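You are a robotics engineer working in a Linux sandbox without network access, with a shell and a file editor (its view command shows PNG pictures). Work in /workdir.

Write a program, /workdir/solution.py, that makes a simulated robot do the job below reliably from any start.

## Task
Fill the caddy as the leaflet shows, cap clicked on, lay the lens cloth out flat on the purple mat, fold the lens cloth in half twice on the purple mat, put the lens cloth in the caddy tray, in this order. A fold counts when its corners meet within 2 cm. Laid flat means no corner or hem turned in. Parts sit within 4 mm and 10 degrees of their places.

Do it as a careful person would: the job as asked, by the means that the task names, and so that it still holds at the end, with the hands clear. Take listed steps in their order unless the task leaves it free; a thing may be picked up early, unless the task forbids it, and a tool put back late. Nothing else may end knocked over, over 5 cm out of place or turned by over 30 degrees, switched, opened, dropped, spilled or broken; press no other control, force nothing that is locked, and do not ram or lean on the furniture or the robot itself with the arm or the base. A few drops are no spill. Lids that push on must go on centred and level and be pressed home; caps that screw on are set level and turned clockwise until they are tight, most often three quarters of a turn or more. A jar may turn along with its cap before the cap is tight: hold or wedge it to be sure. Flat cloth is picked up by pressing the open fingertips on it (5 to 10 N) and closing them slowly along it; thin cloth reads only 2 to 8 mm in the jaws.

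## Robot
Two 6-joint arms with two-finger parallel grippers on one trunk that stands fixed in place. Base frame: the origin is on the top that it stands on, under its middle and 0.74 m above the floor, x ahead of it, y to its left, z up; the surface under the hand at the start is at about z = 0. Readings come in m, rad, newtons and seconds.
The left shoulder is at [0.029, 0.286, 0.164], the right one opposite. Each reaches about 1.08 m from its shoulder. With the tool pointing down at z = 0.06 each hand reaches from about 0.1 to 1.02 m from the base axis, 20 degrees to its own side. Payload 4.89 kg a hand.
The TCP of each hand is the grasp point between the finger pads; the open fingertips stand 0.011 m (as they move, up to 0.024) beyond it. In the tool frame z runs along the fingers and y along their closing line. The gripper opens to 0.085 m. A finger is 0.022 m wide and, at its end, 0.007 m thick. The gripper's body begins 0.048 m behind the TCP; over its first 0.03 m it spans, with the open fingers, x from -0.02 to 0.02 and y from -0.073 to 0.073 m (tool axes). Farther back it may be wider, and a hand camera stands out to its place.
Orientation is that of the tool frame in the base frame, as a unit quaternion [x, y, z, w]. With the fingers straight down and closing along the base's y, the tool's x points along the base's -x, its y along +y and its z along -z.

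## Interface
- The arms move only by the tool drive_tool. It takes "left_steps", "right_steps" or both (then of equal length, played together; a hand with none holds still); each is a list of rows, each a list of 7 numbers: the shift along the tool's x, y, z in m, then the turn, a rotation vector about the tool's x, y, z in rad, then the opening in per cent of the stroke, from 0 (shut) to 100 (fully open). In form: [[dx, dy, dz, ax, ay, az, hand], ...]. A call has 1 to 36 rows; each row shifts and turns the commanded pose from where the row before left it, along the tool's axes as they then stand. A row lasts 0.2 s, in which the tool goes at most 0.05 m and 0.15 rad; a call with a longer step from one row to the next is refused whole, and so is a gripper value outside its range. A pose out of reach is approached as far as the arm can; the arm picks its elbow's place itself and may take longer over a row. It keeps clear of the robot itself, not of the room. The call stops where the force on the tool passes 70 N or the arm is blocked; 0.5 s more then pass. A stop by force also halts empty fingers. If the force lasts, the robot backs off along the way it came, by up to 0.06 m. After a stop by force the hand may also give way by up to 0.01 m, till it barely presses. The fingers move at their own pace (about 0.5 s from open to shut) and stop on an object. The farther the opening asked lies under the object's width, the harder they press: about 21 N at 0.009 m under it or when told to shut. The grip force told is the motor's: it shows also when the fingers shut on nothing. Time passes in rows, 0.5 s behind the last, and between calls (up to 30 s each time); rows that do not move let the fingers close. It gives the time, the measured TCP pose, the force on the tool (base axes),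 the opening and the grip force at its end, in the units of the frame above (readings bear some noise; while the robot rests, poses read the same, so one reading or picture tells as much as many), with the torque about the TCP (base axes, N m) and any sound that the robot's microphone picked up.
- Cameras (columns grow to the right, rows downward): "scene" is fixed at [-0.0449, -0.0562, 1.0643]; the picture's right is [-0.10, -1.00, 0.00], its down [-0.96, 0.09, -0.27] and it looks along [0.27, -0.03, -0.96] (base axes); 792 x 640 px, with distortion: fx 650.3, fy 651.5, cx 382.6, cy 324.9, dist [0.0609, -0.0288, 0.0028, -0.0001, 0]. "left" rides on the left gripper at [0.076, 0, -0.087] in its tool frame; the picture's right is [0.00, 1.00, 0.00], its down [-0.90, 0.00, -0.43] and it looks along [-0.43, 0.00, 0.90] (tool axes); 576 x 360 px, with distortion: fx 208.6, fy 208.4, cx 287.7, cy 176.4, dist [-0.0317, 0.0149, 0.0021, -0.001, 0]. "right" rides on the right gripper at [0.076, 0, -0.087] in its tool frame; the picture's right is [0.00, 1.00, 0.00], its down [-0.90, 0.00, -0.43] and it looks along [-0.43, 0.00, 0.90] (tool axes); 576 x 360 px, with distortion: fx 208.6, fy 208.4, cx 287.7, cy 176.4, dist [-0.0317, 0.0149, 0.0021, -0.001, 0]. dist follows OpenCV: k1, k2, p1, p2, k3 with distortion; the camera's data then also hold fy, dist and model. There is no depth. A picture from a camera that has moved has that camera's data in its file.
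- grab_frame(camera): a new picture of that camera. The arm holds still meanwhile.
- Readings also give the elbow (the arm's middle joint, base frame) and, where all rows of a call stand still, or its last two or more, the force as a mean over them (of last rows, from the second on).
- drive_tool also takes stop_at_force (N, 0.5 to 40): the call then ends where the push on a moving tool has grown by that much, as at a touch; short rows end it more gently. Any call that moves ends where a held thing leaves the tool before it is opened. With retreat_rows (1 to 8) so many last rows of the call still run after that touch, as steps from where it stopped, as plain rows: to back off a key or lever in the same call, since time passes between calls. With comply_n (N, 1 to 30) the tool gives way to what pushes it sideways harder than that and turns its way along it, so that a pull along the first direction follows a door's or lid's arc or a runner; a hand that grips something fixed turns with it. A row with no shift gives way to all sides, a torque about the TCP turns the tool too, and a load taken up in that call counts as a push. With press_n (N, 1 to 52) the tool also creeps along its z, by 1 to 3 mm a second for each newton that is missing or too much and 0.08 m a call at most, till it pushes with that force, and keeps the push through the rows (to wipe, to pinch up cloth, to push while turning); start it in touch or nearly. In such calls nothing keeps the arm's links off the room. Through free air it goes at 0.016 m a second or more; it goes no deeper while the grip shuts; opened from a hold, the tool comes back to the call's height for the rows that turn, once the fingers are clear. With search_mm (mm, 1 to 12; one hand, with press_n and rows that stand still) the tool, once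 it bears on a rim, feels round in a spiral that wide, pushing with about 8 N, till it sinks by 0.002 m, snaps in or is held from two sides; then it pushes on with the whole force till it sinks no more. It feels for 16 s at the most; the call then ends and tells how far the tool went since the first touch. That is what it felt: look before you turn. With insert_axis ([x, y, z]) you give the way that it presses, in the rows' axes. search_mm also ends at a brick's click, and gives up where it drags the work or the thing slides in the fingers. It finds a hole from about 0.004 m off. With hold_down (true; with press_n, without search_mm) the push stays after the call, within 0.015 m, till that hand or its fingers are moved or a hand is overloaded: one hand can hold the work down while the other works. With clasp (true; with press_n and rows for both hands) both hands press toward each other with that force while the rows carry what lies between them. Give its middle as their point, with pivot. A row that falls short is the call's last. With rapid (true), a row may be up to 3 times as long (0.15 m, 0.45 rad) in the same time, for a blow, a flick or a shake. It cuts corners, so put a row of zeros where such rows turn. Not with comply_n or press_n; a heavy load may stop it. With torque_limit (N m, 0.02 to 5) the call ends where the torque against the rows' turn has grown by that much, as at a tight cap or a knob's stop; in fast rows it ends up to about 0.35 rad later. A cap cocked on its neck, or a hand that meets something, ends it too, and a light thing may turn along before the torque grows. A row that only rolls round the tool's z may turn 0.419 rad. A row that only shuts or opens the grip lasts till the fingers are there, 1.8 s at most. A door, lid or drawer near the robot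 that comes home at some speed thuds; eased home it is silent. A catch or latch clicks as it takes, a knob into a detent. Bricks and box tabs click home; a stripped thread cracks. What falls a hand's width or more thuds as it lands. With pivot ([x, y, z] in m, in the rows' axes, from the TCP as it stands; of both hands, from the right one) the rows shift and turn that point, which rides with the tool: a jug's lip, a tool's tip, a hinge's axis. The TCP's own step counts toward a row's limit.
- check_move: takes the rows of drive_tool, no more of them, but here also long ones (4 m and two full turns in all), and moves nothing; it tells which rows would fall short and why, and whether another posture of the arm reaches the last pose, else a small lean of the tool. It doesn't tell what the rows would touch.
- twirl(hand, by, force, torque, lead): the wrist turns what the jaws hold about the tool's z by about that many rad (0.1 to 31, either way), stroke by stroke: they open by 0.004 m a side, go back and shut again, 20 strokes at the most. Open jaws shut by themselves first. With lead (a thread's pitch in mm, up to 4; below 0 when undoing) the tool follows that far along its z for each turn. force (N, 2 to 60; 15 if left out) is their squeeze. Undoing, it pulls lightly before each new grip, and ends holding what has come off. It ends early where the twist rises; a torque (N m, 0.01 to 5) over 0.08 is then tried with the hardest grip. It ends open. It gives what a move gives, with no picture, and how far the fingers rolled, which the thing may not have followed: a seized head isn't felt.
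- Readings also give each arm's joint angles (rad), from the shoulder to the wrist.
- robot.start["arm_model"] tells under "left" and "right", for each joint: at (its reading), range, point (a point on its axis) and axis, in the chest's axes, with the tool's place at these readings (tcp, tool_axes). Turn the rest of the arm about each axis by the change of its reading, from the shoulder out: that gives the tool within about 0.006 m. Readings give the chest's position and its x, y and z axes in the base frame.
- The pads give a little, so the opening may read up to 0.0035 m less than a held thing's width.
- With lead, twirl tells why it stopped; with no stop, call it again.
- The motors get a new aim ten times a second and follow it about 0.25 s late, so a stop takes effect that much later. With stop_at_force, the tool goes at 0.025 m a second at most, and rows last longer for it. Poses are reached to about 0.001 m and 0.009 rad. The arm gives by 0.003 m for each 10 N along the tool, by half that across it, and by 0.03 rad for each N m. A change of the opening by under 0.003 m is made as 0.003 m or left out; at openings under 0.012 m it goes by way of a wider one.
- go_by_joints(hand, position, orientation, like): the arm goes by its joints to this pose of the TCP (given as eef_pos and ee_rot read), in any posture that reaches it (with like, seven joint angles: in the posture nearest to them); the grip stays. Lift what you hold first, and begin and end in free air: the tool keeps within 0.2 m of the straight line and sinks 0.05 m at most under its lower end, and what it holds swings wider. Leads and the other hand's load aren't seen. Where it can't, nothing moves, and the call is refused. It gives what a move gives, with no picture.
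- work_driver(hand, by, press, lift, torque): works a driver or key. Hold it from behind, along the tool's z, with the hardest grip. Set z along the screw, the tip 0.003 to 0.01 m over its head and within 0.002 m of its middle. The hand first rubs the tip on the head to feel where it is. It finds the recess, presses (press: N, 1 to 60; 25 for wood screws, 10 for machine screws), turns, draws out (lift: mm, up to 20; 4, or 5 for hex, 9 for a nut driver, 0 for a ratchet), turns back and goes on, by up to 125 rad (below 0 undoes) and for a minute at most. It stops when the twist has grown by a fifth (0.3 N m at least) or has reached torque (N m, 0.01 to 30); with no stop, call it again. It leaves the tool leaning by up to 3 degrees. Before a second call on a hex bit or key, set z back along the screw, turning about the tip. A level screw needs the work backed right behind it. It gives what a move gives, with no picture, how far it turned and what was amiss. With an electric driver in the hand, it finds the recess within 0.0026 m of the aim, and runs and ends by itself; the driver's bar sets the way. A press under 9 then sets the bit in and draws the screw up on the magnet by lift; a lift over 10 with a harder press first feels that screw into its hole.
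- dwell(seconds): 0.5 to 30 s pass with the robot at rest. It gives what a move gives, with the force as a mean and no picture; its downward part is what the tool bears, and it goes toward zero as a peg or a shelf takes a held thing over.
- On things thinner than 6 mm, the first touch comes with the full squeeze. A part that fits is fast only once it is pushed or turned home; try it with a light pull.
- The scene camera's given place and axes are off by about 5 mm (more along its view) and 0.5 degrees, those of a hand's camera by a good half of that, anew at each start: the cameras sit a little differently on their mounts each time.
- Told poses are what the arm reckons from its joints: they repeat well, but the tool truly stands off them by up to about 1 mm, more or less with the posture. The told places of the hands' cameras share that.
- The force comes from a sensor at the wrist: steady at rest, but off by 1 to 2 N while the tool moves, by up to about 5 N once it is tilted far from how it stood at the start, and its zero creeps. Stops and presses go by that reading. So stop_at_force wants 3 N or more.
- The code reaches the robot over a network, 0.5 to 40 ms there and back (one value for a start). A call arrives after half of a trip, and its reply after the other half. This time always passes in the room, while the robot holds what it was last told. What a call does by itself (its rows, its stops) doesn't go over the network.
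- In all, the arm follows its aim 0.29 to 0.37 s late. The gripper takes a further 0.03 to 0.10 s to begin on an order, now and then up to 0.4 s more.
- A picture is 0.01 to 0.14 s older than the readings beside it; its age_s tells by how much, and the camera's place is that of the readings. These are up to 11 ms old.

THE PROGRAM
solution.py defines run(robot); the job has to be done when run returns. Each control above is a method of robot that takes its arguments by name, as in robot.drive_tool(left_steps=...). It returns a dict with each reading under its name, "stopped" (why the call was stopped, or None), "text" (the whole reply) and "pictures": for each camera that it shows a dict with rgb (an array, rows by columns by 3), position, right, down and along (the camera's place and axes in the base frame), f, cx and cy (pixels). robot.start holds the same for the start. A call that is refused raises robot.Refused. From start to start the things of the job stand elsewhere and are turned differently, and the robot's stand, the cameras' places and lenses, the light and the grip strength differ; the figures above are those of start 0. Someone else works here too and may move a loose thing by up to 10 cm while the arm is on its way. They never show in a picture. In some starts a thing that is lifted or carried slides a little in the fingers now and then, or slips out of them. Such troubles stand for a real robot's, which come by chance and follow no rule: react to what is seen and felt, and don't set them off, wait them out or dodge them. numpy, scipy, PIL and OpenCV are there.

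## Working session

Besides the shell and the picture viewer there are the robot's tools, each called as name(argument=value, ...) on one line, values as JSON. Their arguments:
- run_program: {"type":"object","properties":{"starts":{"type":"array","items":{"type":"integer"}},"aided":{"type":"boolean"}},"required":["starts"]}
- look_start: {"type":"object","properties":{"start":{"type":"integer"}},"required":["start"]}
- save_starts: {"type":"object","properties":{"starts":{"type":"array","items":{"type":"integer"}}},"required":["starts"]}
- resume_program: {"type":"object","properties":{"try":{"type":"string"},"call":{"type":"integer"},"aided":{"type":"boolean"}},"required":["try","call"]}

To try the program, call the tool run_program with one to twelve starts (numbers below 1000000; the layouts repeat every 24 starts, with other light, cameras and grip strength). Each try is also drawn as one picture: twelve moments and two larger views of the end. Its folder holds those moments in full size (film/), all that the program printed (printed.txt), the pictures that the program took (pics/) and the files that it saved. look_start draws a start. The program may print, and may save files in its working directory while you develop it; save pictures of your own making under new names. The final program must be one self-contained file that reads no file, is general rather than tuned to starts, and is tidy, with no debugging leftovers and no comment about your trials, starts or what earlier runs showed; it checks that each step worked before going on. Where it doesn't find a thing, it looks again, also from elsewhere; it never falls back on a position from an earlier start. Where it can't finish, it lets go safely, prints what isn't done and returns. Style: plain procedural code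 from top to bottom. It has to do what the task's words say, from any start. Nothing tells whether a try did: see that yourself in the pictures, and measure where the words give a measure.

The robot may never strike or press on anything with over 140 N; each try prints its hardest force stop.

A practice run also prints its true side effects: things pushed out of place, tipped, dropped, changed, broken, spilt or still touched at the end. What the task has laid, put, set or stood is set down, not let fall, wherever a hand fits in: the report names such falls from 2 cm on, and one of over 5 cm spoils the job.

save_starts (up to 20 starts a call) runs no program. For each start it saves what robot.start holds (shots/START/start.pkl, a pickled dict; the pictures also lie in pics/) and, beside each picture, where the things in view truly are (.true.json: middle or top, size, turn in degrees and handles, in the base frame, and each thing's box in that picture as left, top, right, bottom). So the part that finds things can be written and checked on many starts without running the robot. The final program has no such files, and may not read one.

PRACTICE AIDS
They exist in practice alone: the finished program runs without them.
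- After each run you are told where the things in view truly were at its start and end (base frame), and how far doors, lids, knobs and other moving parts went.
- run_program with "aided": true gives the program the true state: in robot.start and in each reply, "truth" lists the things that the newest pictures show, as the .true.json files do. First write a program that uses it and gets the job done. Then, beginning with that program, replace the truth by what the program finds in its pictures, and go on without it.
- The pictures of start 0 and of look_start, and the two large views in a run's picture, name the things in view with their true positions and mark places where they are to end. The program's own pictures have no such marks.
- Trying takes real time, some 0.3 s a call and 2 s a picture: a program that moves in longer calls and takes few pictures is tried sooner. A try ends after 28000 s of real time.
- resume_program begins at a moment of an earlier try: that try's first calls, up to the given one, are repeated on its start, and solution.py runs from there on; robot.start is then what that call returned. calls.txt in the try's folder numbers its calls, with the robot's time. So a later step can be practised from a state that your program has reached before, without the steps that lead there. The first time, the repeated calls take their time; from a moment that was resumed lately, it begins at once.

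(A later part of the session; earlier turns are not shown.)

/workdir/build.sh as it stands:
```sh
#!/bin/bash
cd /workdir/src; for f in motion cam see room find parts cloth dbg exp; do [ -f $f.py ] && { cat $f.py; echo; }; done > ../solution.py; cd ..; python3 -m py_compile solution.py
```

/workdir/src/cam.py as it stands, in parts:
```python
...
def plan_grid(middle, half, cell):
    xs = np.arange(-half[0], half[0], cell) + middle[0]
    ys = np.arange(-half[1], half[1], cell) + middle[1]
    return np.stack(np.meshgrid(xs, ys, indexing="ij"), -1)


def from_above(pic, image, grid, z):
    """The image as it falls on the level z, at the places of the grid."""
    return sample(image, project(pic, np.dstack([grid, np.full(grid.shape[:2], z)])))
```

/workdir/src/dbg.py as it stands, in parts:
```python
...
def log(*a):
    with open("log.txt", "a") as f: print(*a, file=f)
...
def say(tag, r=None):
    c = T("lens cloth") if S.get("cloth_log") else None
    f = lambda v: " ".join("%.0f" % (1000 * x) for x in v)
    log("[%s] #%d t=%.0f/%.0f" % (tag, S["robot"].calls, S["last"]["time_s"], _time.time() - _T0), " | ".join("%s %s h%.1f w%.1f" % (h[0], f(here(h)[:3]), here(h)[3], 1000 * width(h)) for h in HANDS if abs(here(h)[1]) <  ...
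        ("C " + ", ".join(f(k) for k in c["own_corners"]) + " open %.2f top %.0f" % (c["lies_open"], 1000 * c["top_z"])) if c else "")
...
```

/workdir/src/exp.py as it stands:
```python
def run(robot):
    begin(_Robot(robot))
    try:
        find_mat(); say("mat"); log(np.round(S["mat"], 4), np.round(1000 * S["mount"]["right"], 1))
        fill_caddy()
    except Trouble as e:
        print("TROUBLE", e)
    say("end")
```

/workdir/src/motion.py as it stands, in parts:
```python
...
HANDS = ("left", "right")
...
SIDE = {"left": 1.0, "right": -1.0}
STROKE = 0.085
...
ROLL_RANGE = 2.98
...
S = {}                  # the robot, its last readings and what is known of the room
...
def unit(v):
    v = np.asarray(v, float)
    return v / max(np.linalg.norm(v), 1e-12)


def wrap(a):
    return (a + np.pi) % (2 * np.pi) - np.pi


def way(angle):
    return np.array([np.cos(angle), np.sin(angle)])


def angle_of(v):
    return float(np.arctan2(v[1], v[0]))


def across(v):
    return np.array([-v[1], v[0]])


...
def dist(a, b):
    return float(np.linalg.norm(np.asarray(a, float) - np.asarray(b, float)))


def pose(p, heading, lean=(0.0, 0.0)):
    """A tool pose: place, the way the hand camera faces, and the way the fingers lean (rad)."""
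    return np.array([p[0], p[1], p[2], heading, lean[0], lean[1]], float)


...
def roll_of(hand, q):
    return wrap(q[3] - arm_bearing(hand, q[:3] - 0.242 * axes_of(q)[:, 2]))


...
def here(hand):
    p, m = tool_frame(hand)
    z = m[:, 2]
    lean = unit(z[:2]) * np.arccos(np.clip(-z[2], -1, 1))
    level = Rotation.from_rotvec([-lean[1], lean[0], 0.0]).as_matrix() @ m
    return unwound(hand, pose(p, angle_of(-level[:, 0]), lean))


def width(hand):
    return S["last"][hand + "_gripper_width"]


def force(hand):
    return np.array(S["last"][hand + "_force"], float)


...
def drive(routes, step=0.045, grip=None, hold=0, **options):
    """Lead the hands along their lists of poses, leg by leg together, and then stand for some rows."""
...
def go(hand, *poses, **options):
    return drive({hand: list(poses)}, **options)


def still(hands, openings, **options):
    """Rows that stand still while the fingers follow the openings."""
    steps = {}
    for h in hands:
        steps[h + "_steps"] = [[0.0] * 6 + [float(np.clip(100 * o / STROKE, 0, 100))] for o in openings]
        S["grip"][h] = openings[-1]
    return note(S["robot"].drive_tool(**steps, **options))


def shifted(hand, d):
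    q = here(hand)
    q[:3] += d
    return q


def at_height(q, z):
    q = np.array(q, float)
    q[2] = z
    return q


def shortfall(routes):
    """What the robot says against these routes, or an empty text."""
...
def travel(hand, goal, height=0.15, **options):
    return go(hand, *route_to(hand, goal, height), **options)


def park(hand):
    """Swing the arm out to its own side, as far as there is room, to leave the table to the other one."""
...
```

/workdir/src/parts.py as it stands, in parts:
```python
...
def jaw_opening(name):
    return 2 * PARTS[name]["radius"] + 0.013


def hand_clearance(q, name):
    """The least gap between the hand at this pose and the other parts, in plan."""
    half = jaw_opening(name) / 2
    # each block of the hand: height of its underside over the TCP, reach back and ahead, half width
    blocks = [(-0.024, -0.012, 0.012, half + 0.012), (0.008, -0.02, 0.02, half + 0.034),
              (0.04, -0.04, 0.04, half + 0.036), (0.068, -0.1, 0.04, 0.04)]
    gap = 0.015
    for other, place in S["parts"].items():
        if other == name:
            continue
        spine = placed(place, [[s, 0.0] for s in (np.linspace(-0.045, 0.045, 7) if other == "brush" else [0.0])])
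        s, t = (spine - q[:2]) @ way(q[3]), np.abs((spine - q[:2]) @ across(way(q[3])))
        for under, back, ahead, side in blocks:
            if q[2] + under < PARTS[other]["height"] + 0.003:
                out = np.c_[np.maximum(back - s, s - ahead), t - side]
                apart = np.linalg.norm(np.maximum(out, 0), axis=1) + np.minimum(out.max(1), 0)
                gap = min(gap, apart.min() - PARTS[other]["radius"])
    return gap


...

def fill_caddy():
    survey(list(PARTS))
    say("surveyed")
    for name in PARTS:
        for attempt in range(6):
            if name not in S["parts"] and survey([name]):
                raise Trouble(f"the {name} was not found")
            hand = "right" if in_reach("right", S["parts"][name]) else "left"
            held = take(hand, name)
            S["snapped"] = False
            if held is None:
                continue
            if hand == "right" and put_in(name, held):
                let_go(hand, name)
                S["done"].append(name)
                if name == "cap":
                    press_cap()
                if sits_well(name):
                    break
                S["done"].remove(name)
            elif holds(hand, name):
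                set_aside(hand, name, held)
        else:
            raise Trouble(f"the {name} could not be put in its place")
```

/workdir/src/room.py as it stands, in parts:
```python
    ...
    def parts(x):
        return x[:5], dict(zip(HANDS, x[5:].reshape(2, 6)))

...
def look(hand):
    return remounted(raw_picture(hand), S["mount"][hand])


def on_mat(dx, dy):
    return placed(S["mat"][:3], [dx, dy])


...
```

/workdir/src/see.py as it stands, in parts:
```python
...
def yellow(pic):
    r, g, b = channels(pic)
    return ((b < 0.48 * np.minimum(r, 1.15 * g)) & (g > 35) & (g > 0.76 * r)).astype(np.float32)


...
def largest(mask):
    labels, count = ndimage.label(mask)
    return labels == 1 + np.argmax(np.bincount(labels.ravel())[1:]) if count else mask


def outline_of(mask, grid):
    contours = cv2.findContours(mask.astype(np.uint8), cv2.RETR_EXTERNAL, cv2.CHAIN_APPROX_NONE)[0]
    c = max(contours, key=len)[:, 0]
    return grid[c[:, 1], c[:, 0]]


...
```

```bash
cd /workdir
cat > src/cloth.py <<'EOF'
# ---------------------------------------------------------------- seeing the cloth

CLOTH_SIDES = np.array([0.256, 0.28])
TOUCH = 0.026           # height of the TCP when the shut fingertips touch the mat
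STEP = 0.002            # spacing of the points of an outline


def cloth_outline(pic, z=0.004):
    """The cloth's outline in plan, anticlockwise and evenly spaced, or None."""
    grid = plan_grid(on_mat(-0.08, 0.0), (0.42, 0.5), 0.001)
    mask = largest(from_above(pic, cv2.GaussianBlur(yellow(pic), (0, 0), 0.7), grid, z) > 0.5)
    if mask.sum() < 2000:
        return None
    line = ndimage.gaussian_filter1d(outline_of(mask, grid), 1.5, axis=0, mode="wrap")
    line = line if area_of(line) > 0 else line[::-1]
    run = np.append(0, np.cumsum(np.linalg.norm(np.diff(line, axis=0, append=line[:1]), axis=1)))
    even = np.arange(0, run[-1], STEP)
    return np.stack([np.interp(even, run[:-1], line[:, k], period=run[-1]) for k in (0, 1)], -1)


def area_of(line):
    following = np.roll(line, -1, 0)
    return float(np.sum(line[:, 0] * following[:, 1] - line[:, 1] * following[:, 0]) / 2)


def tips_of(line):
    """The outline's convex corners: index, inner angle and the way inward."""
    back, ahead = (np.roll(line, k * 15, 0) - np.roll(line, k * 3, 0) for k in (1, -1))
    angle = (np.arctan2(back[:, 1], back[:, 0]) - np.arctan2(ahead[:, 1], ahead[:, 0])) % (2 * np.pi)
    a, b = np.roll(line, 10, 0) - line, np.roll(line, -10, 0) - line
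    sharp = (np.arctan2(a[:, 1], a[:, 0]) - np.arctan2(b[:, 1], b[:, 0])) % (2 * np.pi)
    peaks = np.flatnonzero((sharp == ndimage.minimum_filter1d(sharp, 21, mode="wrap")) & (sharp < 2.6))
    return [(i, angle[i], way(angle_of(ahead[i]) + angle[i] / 2)) for i in peaks]


def stand_by(hand):
    return pose([*on_mat(0.08, 0.38 * SIDE[hand]), 0.3], -1.57 if hand == "left" else 0.0)


def view_cloth():
    """With both hands off it, the cloth's outline as seen from above the mat."""
    drive({"left": [at_height(here("left"), max(0.2, here("left")[2])), stand_by("left")],
           "right": [at_height(here("right"), max(0.2, here("right")[2])), pose([*on_mat(-0.01, 0.0), 0.36], 0.0)]}, grip=STROKE)
    return cloth_outline(look("right"))


# ---------------------------------------------------------------- holding the cloth

def has_cloth(hand):
    return width(hand) > 0.0008


def pinch(goals, openings):
    """Press the fingertips on the cloth and shut them; a hand that stays empty tries again farther in."""
    todo = {hand: q for hand, (q, _) in goals.items()}
    for _ in range(3):
        hands = list(todo)
        drive({h: [at_height(q, 0.06), at_height(q, TOUCH + 0.006)] for h, q in todo.items()}, grip=openings)
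        for rows in ({h: [openings[h]] * 3 for h in hands}, {h: [0.0] * 2 for h in hands}):
            still(hands, rows, press_n=6)
        drive({h: [at_height(here(h), 0.05)] for h in hands}, hold=1)
        say("pinch")
        todo = {h: q + [*(0.005 * goals[h][1]), 0, 0, 0, 0] for h, q in todo.items() if not has_cloth(h)}
        if not todo:
            return True
        openings = {h: openings[h] + 0.006 for h in todo}
    return False


def release(hands, smooth=False):
    """Open the fingers, if asked while they press so that they smooth the pinch out, and rise."""
    if smooth:
        still(hands, [0.0] * 2, press_n=3)
    still(hands, [0.024] * 2, **({"press_n": 3} if smooth else {}))
    drive({h: [shifted(h, [0, 0, 0.008])] for h in hands})
    drive({h: [shifted(h, [0, 0, 0.03]), at_height(here(h), 0.14)] for h in hands}, grip=0.04)


def fetch_heap():
    """Pinch the heap's nearest tip, and draw it out as a tail over the mat."""
    park("left")
    travel("right", pose([*on_mat(-0.1, 0.17), 0.25], 2.3), 0.2, grip=STROKE)
    line = cloth_outline(look("right"), 0.012)
    travel("right", pose([*(line.mean(0) + [0.06, -0.01]), 0.2], 2.6), 0.2)
    line = cloth_outline(look("right"), 0.012)
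    for i, angle, inward in sorted(tips_of(line), key=lambda tip: -line[tip[0]][0]):
        q = pose([*(line[i] + 0.02 * inward), TOUCH], angle_of(inward))
        if abs(roll_of("right", q)) > ROLL_RANGE - 0.1:
            q[3] += np.pi
        if shortfall({"right": [at_height(q, 0.12), q]}):
            continue
        go("right", at_height(q, 0.12), grip=0.045)
        if pinch({"right": (q, inward)}, {"right": 0.045}):
            break
    go("right", at_height(here("right"), 0.44))
    go("right", pose([*on_mat(0.0, 0.24), 0.44], 1.57 if abs(wrap(here("right")[3] - 1.57)) < 2 else 0), hold=2)
    go("right", pose([*on_mat(-0.03, -0.15), 0.035], here("right")[3]), step=0.035)
    release(["right"])
    travel("left", stand_by("left"), 0.3)


def edge_options(line):
    """Pairs of the outline's corners, best first: the more they look like the ends of one hem, the better."""
    tips, options = tips_of(line), []
    for i, first, _ in tips:
        for j, second, _ in tips:
            length = dist(line[i], line[j])
            if not 0.14 < length < 0.31:
                continue
            arc = np.roll(line, -i, 0)[:(j - i) % len(line) + 1]
            bulge = (arc - line[i]) @ across(unit(line[i] - line[j]))
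            if len(arc) * STEP > 1.6 * length:
                continue
            trailing = sorted((line[[i, j]] - line.mean(0)) @ S["trail"] - ((line - line.mean(0)) @ S["trail"]).max())
            cost = (np.abs(CLOTH_SIDES - length).min() / 0.02 + np.abs(bulge).max() / 0.012
                    + (abs(first - 1.57) + abs(second - 1.57)) / 0.5 - trailing[1] / 0.015 - trailing[0] / 0.15)
            options.append((cost, i, j, np.abs(bulge).max()))
    return sorted(options)


def corner_pinch(line, tip, along, outward, straight):
    """Where to pinch a corner, the way inward there, the heading and the opening."""
    i, angle, inward = tip
    if straight and 1.25 < angle < 1.9:
        return line[i] + 0.016 * along - 0.014 * outward, -outward, angle_of(along), 0.022
    return line[i] + 0.02 * inward, inward, angle_of(inward), 0.03


def pair_at(middle, z, span, turn):
    """Poses of both hands holding the cloth between them; at turn 0 the left one is at +y."""
    return {h: pose([*(middle + SIDE[h] * span / 2 * way(np.pi / 2 + turn)), z], S["hold"][h] + turn) for h in HANDS}


def move_pair(*stands, **options):
    return drive({h: [stand[h] for stand in stands] for h in HANDS}, **options)


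def pair_now():
    a, b = here("left")[:2], here("right")[:2]
    return (a + b) / 2, dist(a, b), wrap(angle_of(a - b) - np.pi / 2)


def plan_pair(line, i, j, straight):
    """Which hand pinches which of two corners and how; gives the pinches and the way to lay, or None."""
    tips = {tip[0]: tip for tip in tips_of(line)}
    along = unit(line[j] - line[i])
    outward = -across(along)
    ends = [corner_pinch(line, tips[i], along, outward, straight), corner_pinch(line, tips[j], -along, outward, straight)]
    plans = []
    for order in (ends, ends[::-1]):
        turn = wrap(angle_of(order[0][0] - order[1][0]) - np.pi / 2)
        for flips in ((0, 0), (0, 1), (1, 0), (1, 1)):
            goals = {h: pose([*end[0], TOUCH], end[2] + np.pi * flip) for h, end, flip in zip(HANDS, order, flips)}
            rolls = [abs(roll_of(h, q) - t * turn) for h, q in goals.items() for t in (0, 1)]
            room = min(hand_clearance(q, "cap0") for q in goals.values())
            if abs(turn) < 1.9 and max(rolls) < ROLL_RANGE - 0.15 and room > 0.005:
                cameras = np.sin(goals["right"][3] - turn) + 0.3 * np.sin(goals["left"][3] - turn)
                plans.append((abs(turn) + cameras + 0.1 * max(rolls), goals, order, turn))
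    for _, goals, order, turn in sorted(plans, key=lambda plan: plan[0]):
        if not shortfall({h: [at_height(here(h), 0.2), at_height(q, 0.14), q] for h, q in goals.items()}):
            return ({h: (goals[h], end[1]) for h, end in zip(HANDS, order)}, {h: end[3] for h, end in zip(HANDS, order)},
                    np.sign(outward @ way(turn)))
    return None


def spread(goals, openings, sense):
    """Lift the cloth by two corners, draw it taut, and lay it down trailing over the mat."""
    drive({h: [at_height(here(h), 0.2), at_height(q, 0.14)] for h, (q, _) in goals.items()}, grip=openings)
    if not pinch(goals, openings):
        return release(HANDS)
    middle, span, turn = pair_now()
    S["hold"] = {h: here(h)[3] - turn for h in HANDS}
    start = on_mat(-0.15 * sense, 0.03)
    over = (middle + on_mat(0.0, 0.03)) / 2
    move_pair(pair_at(over, 0.2, span, turn * 0.8), pair_at((over + start) / 2, 0.33, span - 0.005, turn * 0.4),
              pair_at(start, 0.33, span - 0.01, 0.0), hold=2)
    say("taut", move_pair(pair_at(start, 0.33, 0.4, 0.0), step=0.004, stop_at_force=3.0))
    span = pair_now()[1] - 0.008
    log("span %.3f" % span, force("left"), force("right"))
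    if all(has_cloth(h) for h in HANDS):
        move_pair(pair_at(start, 0.33, span, 0.0))
    else:
        span = 0.24
    y = max(0.005, span / 2 - (0.125 if np.sin(S["hold"]["right"]) < 0 else 0.07))
    move_pair(pair_at(on_mat(-0.15 * sense, y), 0.29, span, 0.0), pair_at(on_mat(0.09 * sense, y), 0.05, span, 0.0),
              pair_at(on_mat(0.115 * sense, y), TOUCH + 0.004, span, 0.0), step=0.03)
    release(HANDS, smooth=True)
    S["trail"] = np.array([-sense, 0.0])


def lay_flat():
    S["cloth_log"] = True
    fetch_heap()
    S["trail"] = np.array([0.0, 1.0])
    for _ in range(4):
        line = view_cloth()
        say("view"); log("area %.4f" % area_of(line))
        for cost, i, j, bulge in edge_options(line)[:5]:
            plan = plan_pair(line, i, j, bulge < 0.012)
            log("option %.1f" % cost, np.round(line[i], 3), np.round(line[j], 3), "%.3f" % bulge, plan and [(np.round(q[:4], 3).tolist(), plan[1][h]) for h, (q, _) in plan[0].items()])
            if plan:
                spread(*plan)
                break
    line = view_cloth()
    say("view"); log("area %.4f" % area_of(line))
EOF
python3 - <<'EOF'
s=open('/workdir/src/motion.py').read()
s=s.replace('''        steps[h + "_steps"] = [[0.0] * 6 + [float(np.clip(100 * o / STROKE, 0, 100))] for o in openings]
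        S["grip"][h] = openings[-1]
''','''        own = openings[h] if isinstance(openings, dict) else openings
        steps[h + "_steps"] = [[0.0] * 6 + [float(np.clip(100 * o / STROKE, 0, 100))] for o in own]
        S["grip"][h] = own[-1]
''')
open('/workdir/src/motion.py','w').write(s)
s=open('/workdir/src/parts.py').read()
s=s.replace('''def hand_clearance(q, name):
    """The least gap between the hand at this pose and the other parts, in plan."""
    half = jaw_opening(name) / 2
''','''def hand_clearance(q, opening, name=None):
    """The least gap in plan between the hand at this pose and the parts other than the named one."""
    half = opening / 2
''').replace("hand_clearance(q, name)","hand_clearance(q, jaw_opening(name), name)")
open('/workdir/src/parts.py','w').write(s)
s=open('/workdir/src/cloth.py').read()
s=s.replace('hand_clearance(q, "cap0")','hand_clearance(q, 0.04)')
open('/workdir/src/cloth.py','w').write(s)
s=open('/workdir/src/exp.py').read()
s=s.replace("        fill_caddy()\n","        fill_caddy()\n        say('FILLED')\n        lay_flat()\n")
open('/workdir/src/exp.py','w').write(s)
EOF
./build.sh
```

```text
(no output)
```

run_program(starts=[3,7,12,19,21,23], aided=true)

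```text
start 3: the program ran to its end; ended at 309 s after 186 calls; force stops 0; side effects: none; picture: runs/015_start3/film.png
truly, at the start (base frame, m): dust brush middle [0.438, 0.175, 0.007], turned -121.0 degrees; swab tube middle [0.224, 0.145, 0.036], turned 155.0 degrees; mist bottle middle [0.3, 0.14, 0.05], turned 97.0 degrees; mist bottle cap middle [0.162, 0.276, 0.013], turned -120.0 degrees; lens cloth middle [0.086, 0.16, 0.017], its own corners [[0.177, 0.115, 0.001], [0.164, 0.2, 0.015], [0.027, 0.153, 0.001], [0.049, 0.06, 0.001]], 26% lying open; purple mat top [0.38, -0.09, 0.002], turned -90.0 degrees; caddy tray top [0.322, -0.382, 0.004], turned -90.0 degrees; leaflet middle [0.645, -0.45, 0.133], turned -90.0 degrees; cleaning caddy middle [0.35, -0.382, 0.01], turned -90.0 degrees; thumb nut middle [0.485, 0.39, 0.009], turned -90.0 degrees; top pad middle [0.42, 0.365, 0.006], turned -90.0 degrees; thumb nut middle [0.485, 0.442, 0.009], turned -90.0 degrees
truly, at the end (base frame, m): dust brush middle [0.445, -0.383, 0.022], turned -90.0 degrees; swab tube middle [0.445, -0.457, 0.04], turned 112.0 degrees; mist bottle middle [0.445, -0.308, 0.054], turned 37.0 degrees; mist bottle cap middle [0.445, -0.308, 0.094], turned 171.0 degrees; lens cloth middle [0.371, -0.085, 0.004], its own corners [[0.275, -0.219, 0.003], [0.276, 0.047, 0.003], [0.505, 0.051, 0.006], [0.502, -0.221, 0.006]], 89% lying open; purple mat top [0.38, -0.09, 0.002], turned -90.0 degrees; caddy tray top [0.322, -0.382, 0.004], turned -90.0 degrees; top pad middle [0.42, 0.365, 0.006], turned -90.0 degrees; thumb nut middle [0.485, 0.39, 0.009], turned -90.0 degrees; thumb nut middle [0.485, 0.442, 0.009], turned -90.0 degrees; pressure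 plate middle [0.295, 0.38, 0.02], turned -90.0 degrees; thumb nut middle [0.485, 0.494, 0.009], turned -90.0 degrees; new screen middle [0.42, 0.508, 0.01], turned -90.0 degrees; thumb nut middle [0.485, 0.546, 0.009], turned -90.0 degrees; leaflet middle [0.637, 0.58, 0.133], turned -90.0 degrees; press base middle [0.3, 0.58, 0.035], turned -90.0 degrees

start 7: the program ran to its end; ended at 330 s after 212 calls; force stops 0; side effects: none; picture: runs/015_start7/film.png
truly, at the start (base frame, m): dust brush middle [0.336, 0.219, 0.007], turned 73.0 degrees; swab tube middle [0.362, 0.296, 0.036], turned -179.0 degrees; mist bottle middle [0.514, 0.205, 0.05], turned 80.0 degrees; mist bottle cap middle [0.201, 0.287, 0.013], turned -64.0 degrees; lens cloth middle [0.127, 0.214, 0.018], its own corners [[0.221, 0.205, 0.003], [0.188, 0.278, 0.009], [0.057, 0.189, 0.001], [0.146, 0.104, 0.001]], 25% lying open; purple mat top [0.38, 0.01, 0.002], turned -90.0 degrees; caddy tray top [0.322, -0.282, 0.004], turned -90.0 degrees; thumb nut middle [0.485, 0.49, 0.009], turned -90.0 degrees; top pad middle [0.42, 0.465, 0.006], turned -90.0 degrees; leaflet middle [0.643, -0.336, 0.133], turned -91.0 degrees; thumb nut middle [0.485, 0.542, 0.009], turned -90.0 degrees; thumb nut middle [0.485, 0.594, 0.009], turned -90.0 degrees; cleaning caddy middle [0.35, -0.282, 0.01], turned -90.0 degrees; pressure plate middle [0.295, 0.48, 0.02], turned -90.0 degrees; new screen middle [0.42, 0.608, 0.01], turned -90.0 degrees; leaflet middle [0.637, 0.68, 0.133], turned -90.0 degrees
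truly, at the end (base frame, m): dust brush middle [0.444, -0.282, 0.022], turned -90.0 degrees; swab tube middle [0.444, -0.356, 0.04], turned 120.0 degrees; mist bottle middle [0.443, -0.206, 0.054], turned 37.0 degrees; mist bottle cap middle [0.443, -0.206, 0.094], turned -140.0 degrees; lens cloth middle [0.382, 0.016, 0.007], its own corners [[0.269, 0.164, 0.007], [0.506, 0.115, 0.003], [0.482, -0.124, 0.013], [0.241, -0.108, 0.007]], 83% lying open; purple mat top [0.38, 0.01, 0.002], turned -90.0 degrees; caddy tray top [0.322, -0.282, 0.004], turned -90.0 degrees; top pad middle [0.42, 0.465, 0.006], turned -90.0 degrees; thumb nut middle [0.485, 0.49, 0.009], turned -90.0 degrees; thumb nut middle [0.485, 0.542, 0.009], turned -90.0 degrees; pressure plate middle [0.295, 0.48, 0.02], turned -90.0 degrees; thumb nut middle [0.485, 0.594, 0.009], turned -90.0 degrees; new screen middle [0.42, 0.608, 0.01], turned -90.0 degrees; thumb nut middle [0.485, 0.646, 0.009], turned -90.0 degrees; leaflet middle [0.637, 0.68, 0.133], turned -90.0 degrees; press base middle [0.3, 0.68, 0.035], turned -90.0 degrees

start 12: the program ran to its end; ended at 265 s after 168 calls; force stops 0; side effects: none; picture: runs/015_start12/film.png
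truly, at the start (base frame, m): dust brush middle [0.33, 0.215, 0.007], turned -163.0 degrees; swab tube middle [0.353, 0.292, 0.036], turned -127.0 degrees; mist bottle middle [0.603, 0.243, 0.05], turned 133.0 degrees; mist bottle cap middle [0.247, 0.24, 0.013], turned 25.0 degrees; lens cloth middle [0.089, 0.232, 0.018], its own corners [[0.174, 0.18, 0.001], [0.178, 0.26, 0.011], [0.015, 0.239, 0.001], [0.046, 0.127, 0.001]], 27% lying open; purple mat top [0.38, 0.01, 0.002], turned -90.0 degrees; caddy tray top [0.322, -0.282, 0.004], turned -90.0 degrees; leaflet middle [0.632, -0.279, 0.133], turned -96.0 degrees; cleaning caddy middle [0.35, -0.282, 0.01], turned -90.0 degrees; thumb nut middle [0.485, 0.49, 0.009], turned -90.0 degrees; top pad middle [0.42, 0.465, 0.006], turned -90.0 degrees; thumb nut middle [0.485, 0.542, 0.009], turned -90.0 degrees; thumb nut middle [0.485, 0.594, 0.009], turned -90.0 degrees; leaflet middle [0.637, 0.68, 0.133], turned -90.0 degrees; new screen middle [0.42, 0.608, 0.01], turned -90.0 degrees; pressure plate middle [0.295, 0.48, 0.02], turned -90.0 degrees
truly, at the end (base frame, m): dust brush middle [0.444, -0.283, 0.022], turned -90.0 degrees; swab tube middle [0.445, -0.357, 0.04], turned 173.0 degrees; mist bottle middle [0.445, -0.208, 0.054], turned 86.0 degrees; mist bottle cap middle [0.445, -0.208, 0.094], turned -34.0 degrees; lens cloth middle [0.37, 0.022, 0.006], its own corners [[0.252, -0.101, 0.003], [0.494, -0.111, 0.003], [0.502, 0.159, 0.003], [0.233, 0.134, 0.003]], 87% lying open; purple mat top [0.38, 0.01, 0.002], turned -90.0 degrees; caddy tray top [0.322, -0.282, 0.004], turned -90.0 degrees; top pad middle [0.42, 0.465, 0.006], turned -90.0 degrees; thumb nut middle [0.485, 0.49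, 0.009], turned -90.0 degrees; thumb nut middle [0.485, 0.542, 0.009], turned -90.0 degrees; pressure plate middle [0.295, 0.48, 0.02], turned -90.0 degrees; thumb nut middle [0.485, 0.594, 0.009], turned -90.0 degrees; new screen middle [0.42, 0.608, 0.01], turned -90.0 degrees; thumb nut middle [0.485, 0.646, 0.009], turned -90.0 degrees; leaflet middle [0.637, 0.68, 0.133], turned -90.0 degrees; press base middle [0.3, 0.68, 0.035], turned -90.0 degrees

start 19: the program ran to its end; ended at 264 s after 178 calls; force stops 0; side effects: none; picture: runs/015_start19/film.png
truly, at the start (base frame, m): swab tube middle [0.32, 0.169, 0.036], turned 148.0 degrees; mist bottle middle [0.549, 0.225, 0.05], turned 96.0 degrees; mist bottle cap middle [0.267, 0.285, 0.013], turned -67.0 degrees; lens cloth middle [-0.029, 0.253, 0.019], its own corners [[0.06, 0.197, 0.001], [0.061, 0.273, 0.013], [-0.104, 0.279, -0.012], [-0.083, 0.165, 0.001]], 26% lying open; purple mat top [0.33, -0.04, 0.002], turned -90.0 degrees; caddy tray top [0.272, -0.332, 0.004], turned -90.0 degrees; leaflet middle [0.597, -0.407, 0.133], turned -89.0 degrees; cleaning caddy middle [0.3, -0.332, 0.01], turned -90.0 degrees; thumb nut middle [0.435, 0.44, 0.009], turned -90.0 degrees; top pad middle [0.37, 0.415, 0.006], turned -90.0 degrees
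truly, at the end (base frame, m): dust brush middle [0.394, -0.321, 0.022], turned -91.0 degrees; swab tube middle [0.394, -0.395, 0.04], turned 86.0 degrees; mist bottle middle [0.393, -0.246, 0.054], turned 49.0 degrees; mist bottle cap middle [0.267, 0.285, 0.013], turned -67.0 degrees; lens cloth middle [-0.029, 0.253, 0.019], its own corners [[0.06, 0.197, 0.001], [0.061, 0.273, 0.013], [-0.104, 0.279, -0.012], [-0.083, 0.165, 0.001]], 26% lying open; purple mat top [0.33, -0.04, 0.002], turned -90.0 degrees; caddy tray top [0.272, -0.321, 0.004], turned -90.0 degrees; cleaning caddy middle [0.3, -0.321, 0.01], turned -90.0 degrees; leaflet middle [0.597, -0.407, 0.133], turned -89.0 degrees
TROUBLE the bottle could not be put in its place

start 21: the program ran to its end; ended at 121 s after 80 calls; force stops 0; side effects: none; picture: runs/015_start21/film.png
truly, at the start (base frame, m): dust brush middle [0.44, 0.226, 0.007], turned -168.0 degrees; mist bottle middle [0.261, 0.211, 0.05], turned -100.0 degrees; mist bottle cap middle [0.331, 0.323, 0.013], turned -149.0 degrees; purple mat top [0.38, 0.01, 0.002], turned -90.0 degrees; caddy tray top [0.322, -0.282, 0.004], turned -90.0 degrees; leaflet middle [0.639, -0.349, 0.133], turned -91.0 degrees; cleaning caddy middle [0.35, -0.282, 0.01], turned -90.0 degrees; thumb nut middle [0.485, 0.49, 0.009], turned -90.0 degrees; top pad middle [0.42, 0.465, 0.006], turned -90.0 degrees; thumb nut middle [0.485, 0.542, 0.009], turned -90.0 degrees; leaflet middle [0.637, 0.68, 0.133], turned -90.0 degrees; thumb nut middle [0.485, 0.594, 0.009], turned -90.0 degrees; thumb nut middle [0.485, 0.646, 0.009], turned -90.0 degrees; new screen middle [0.42, 0.608, 0.01], turned -90.0 degrees
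truly, at the end (base frame, m): dust brush middle [0.445, -0.283, 0.022], turned -90.0 degrees; swab tube middle [0.444, -0.356, 0.04], turned 155.0 degrees; mist bottle middle [0.445, -0.207, 0.054], turned -161.0 degrees; mist bottle cap middle [0.331, 0.323, 0.013], turned -149.0 degrees; purple mat top [0.38, 0.01, 0.002], turned -90.0 degrees; caddy tray top [0.322, -0.282, 0.004], turned -90.0 degrees; leaflet middle [0.639, -0.349, 0.133], turned -91.0 degrees; cleaning caddy middle [0.35, -0.282, 0.01], turned -90.0 degrees
TROUBLE the caddy's seats were not found

start 23: the program ran to its end; ended at 302 s after 189 calls; force stops 0; side effects: none; picture: runs/015_start23/film.png
truly, at the start (base frame, m): dust brush middle [0.355, 0.248, 0.007], turned 11.0 degrees; swab tube middle [0.207, 0.269, 0.036], turned 143.0 degrees; mist bottle middle [0.496, 0.237, 0.05], turned -105.0 degrees; mist bottle cap middle [0.198, 0.085, 0.013], turned -64.0 degrees; lens cloth middle [0.029, 0.191, 0.017], its own corners [[0.113, 0.158, 0.001], [0.106, 0.236, 0.013], [-0.036, 0.191, 0.001], [0.008, 0.082, 0.001]], 25% lying open; purple mat top [0.38, -0.04, 0.002], turned -90.0 degrees; caddy tray top [0.322, -0.332, 0.004], turned -90.0 degrees; leaflet middle [0.645, -0.4, 0.133], turned -90.0 degrees; thumb nut middle [0.485, 0.44, 0.009], turned -90.0 degrees; cleaning caddy middle [0.35, -0.332, 0.01], turned -90.0 degrees; top pad middle [0.42, 0.415, 0.006], turned -90.0 degrees; thumb nut middle [0.485, 0.492, 0.009], turned -90.0 degrees; thumb nut middle [0.485, 0.544, 0.009], turned -90.0 degrees; leaflet middle [0.636, 0.63, 0.133], turned -90.0 degrees
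truly, at the end (base frame, m): dust brush middle [0.444, -0.333, 0.022], turned -91.0 degrees; swab tube middle [0.444, -0.408, 0.04], turned 83.0 degrees; mist bottle middle [0.444, -0.257, 0.054], turned -148.0 degrees; mist bottle cap middle [0.444, -0.257, 0.094], turned -121.0 degrees; lens cloth middle [0.347, 0.013, 0.006], its own corners [[0.404, -0.137, 0.003], [0.504, 0.076, 0.003], [0.257, 0.191, 0.002], [0.343, -0.037, 0.003]], 80% lying open; purple mat top [0.38, -0.04, 0.002], turned -90.0 degrees; caddy tray top [0.322, -0.332, 0.004], turned -90.0 degrees; top pad middle [0.42, 0.415, 0.006], turned -90.0 degrees; thumb nut middle [0.485, 0.44, 0.009], turned -90.0 degrees; thumb nut middle [0.485, 0.492, 0.009], turned -90.0 degrees; pressure plate middle [0.295, 0.43, 0.02], turned -90.0 degrees; thumb nut middle [0.485, 0.544, 0.009], turned -90.0 degrees; new screen middle [0.42, 0.558, 0.01], turned -90.0 degrees; thumb nut middle [0.485, 0.596, 0.009], turned -90.0 degrees; leaflet middle [0.636, 0.63, 0.133], turned -90.0 degrees; press base middle [0.3, 0.63, 0.035], turned -90.0 degrees
```

```bash
cd /workdir; ls; wc -l src/*.py; ls runs | tail -10
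```

```text
__pycache__
build.sh
dev.py
mont.py
multi.sh
pics
runs
shots
solution.py
src
start0
view
   52 src/cam.py
  205 src/cloth.py
   46 src/dbg.py
   10 src/exp.py
  144 src/find.py
   46 src/head.py
  240 src/motion.py
  252 src/parts.py
  146 src/room.py
  111 src/see.py
 1252 total
014_start15
014_start16
014_start2
014_start28
015_start12
015_start19
015_start21
015_start23
015_start3
015_start7
```

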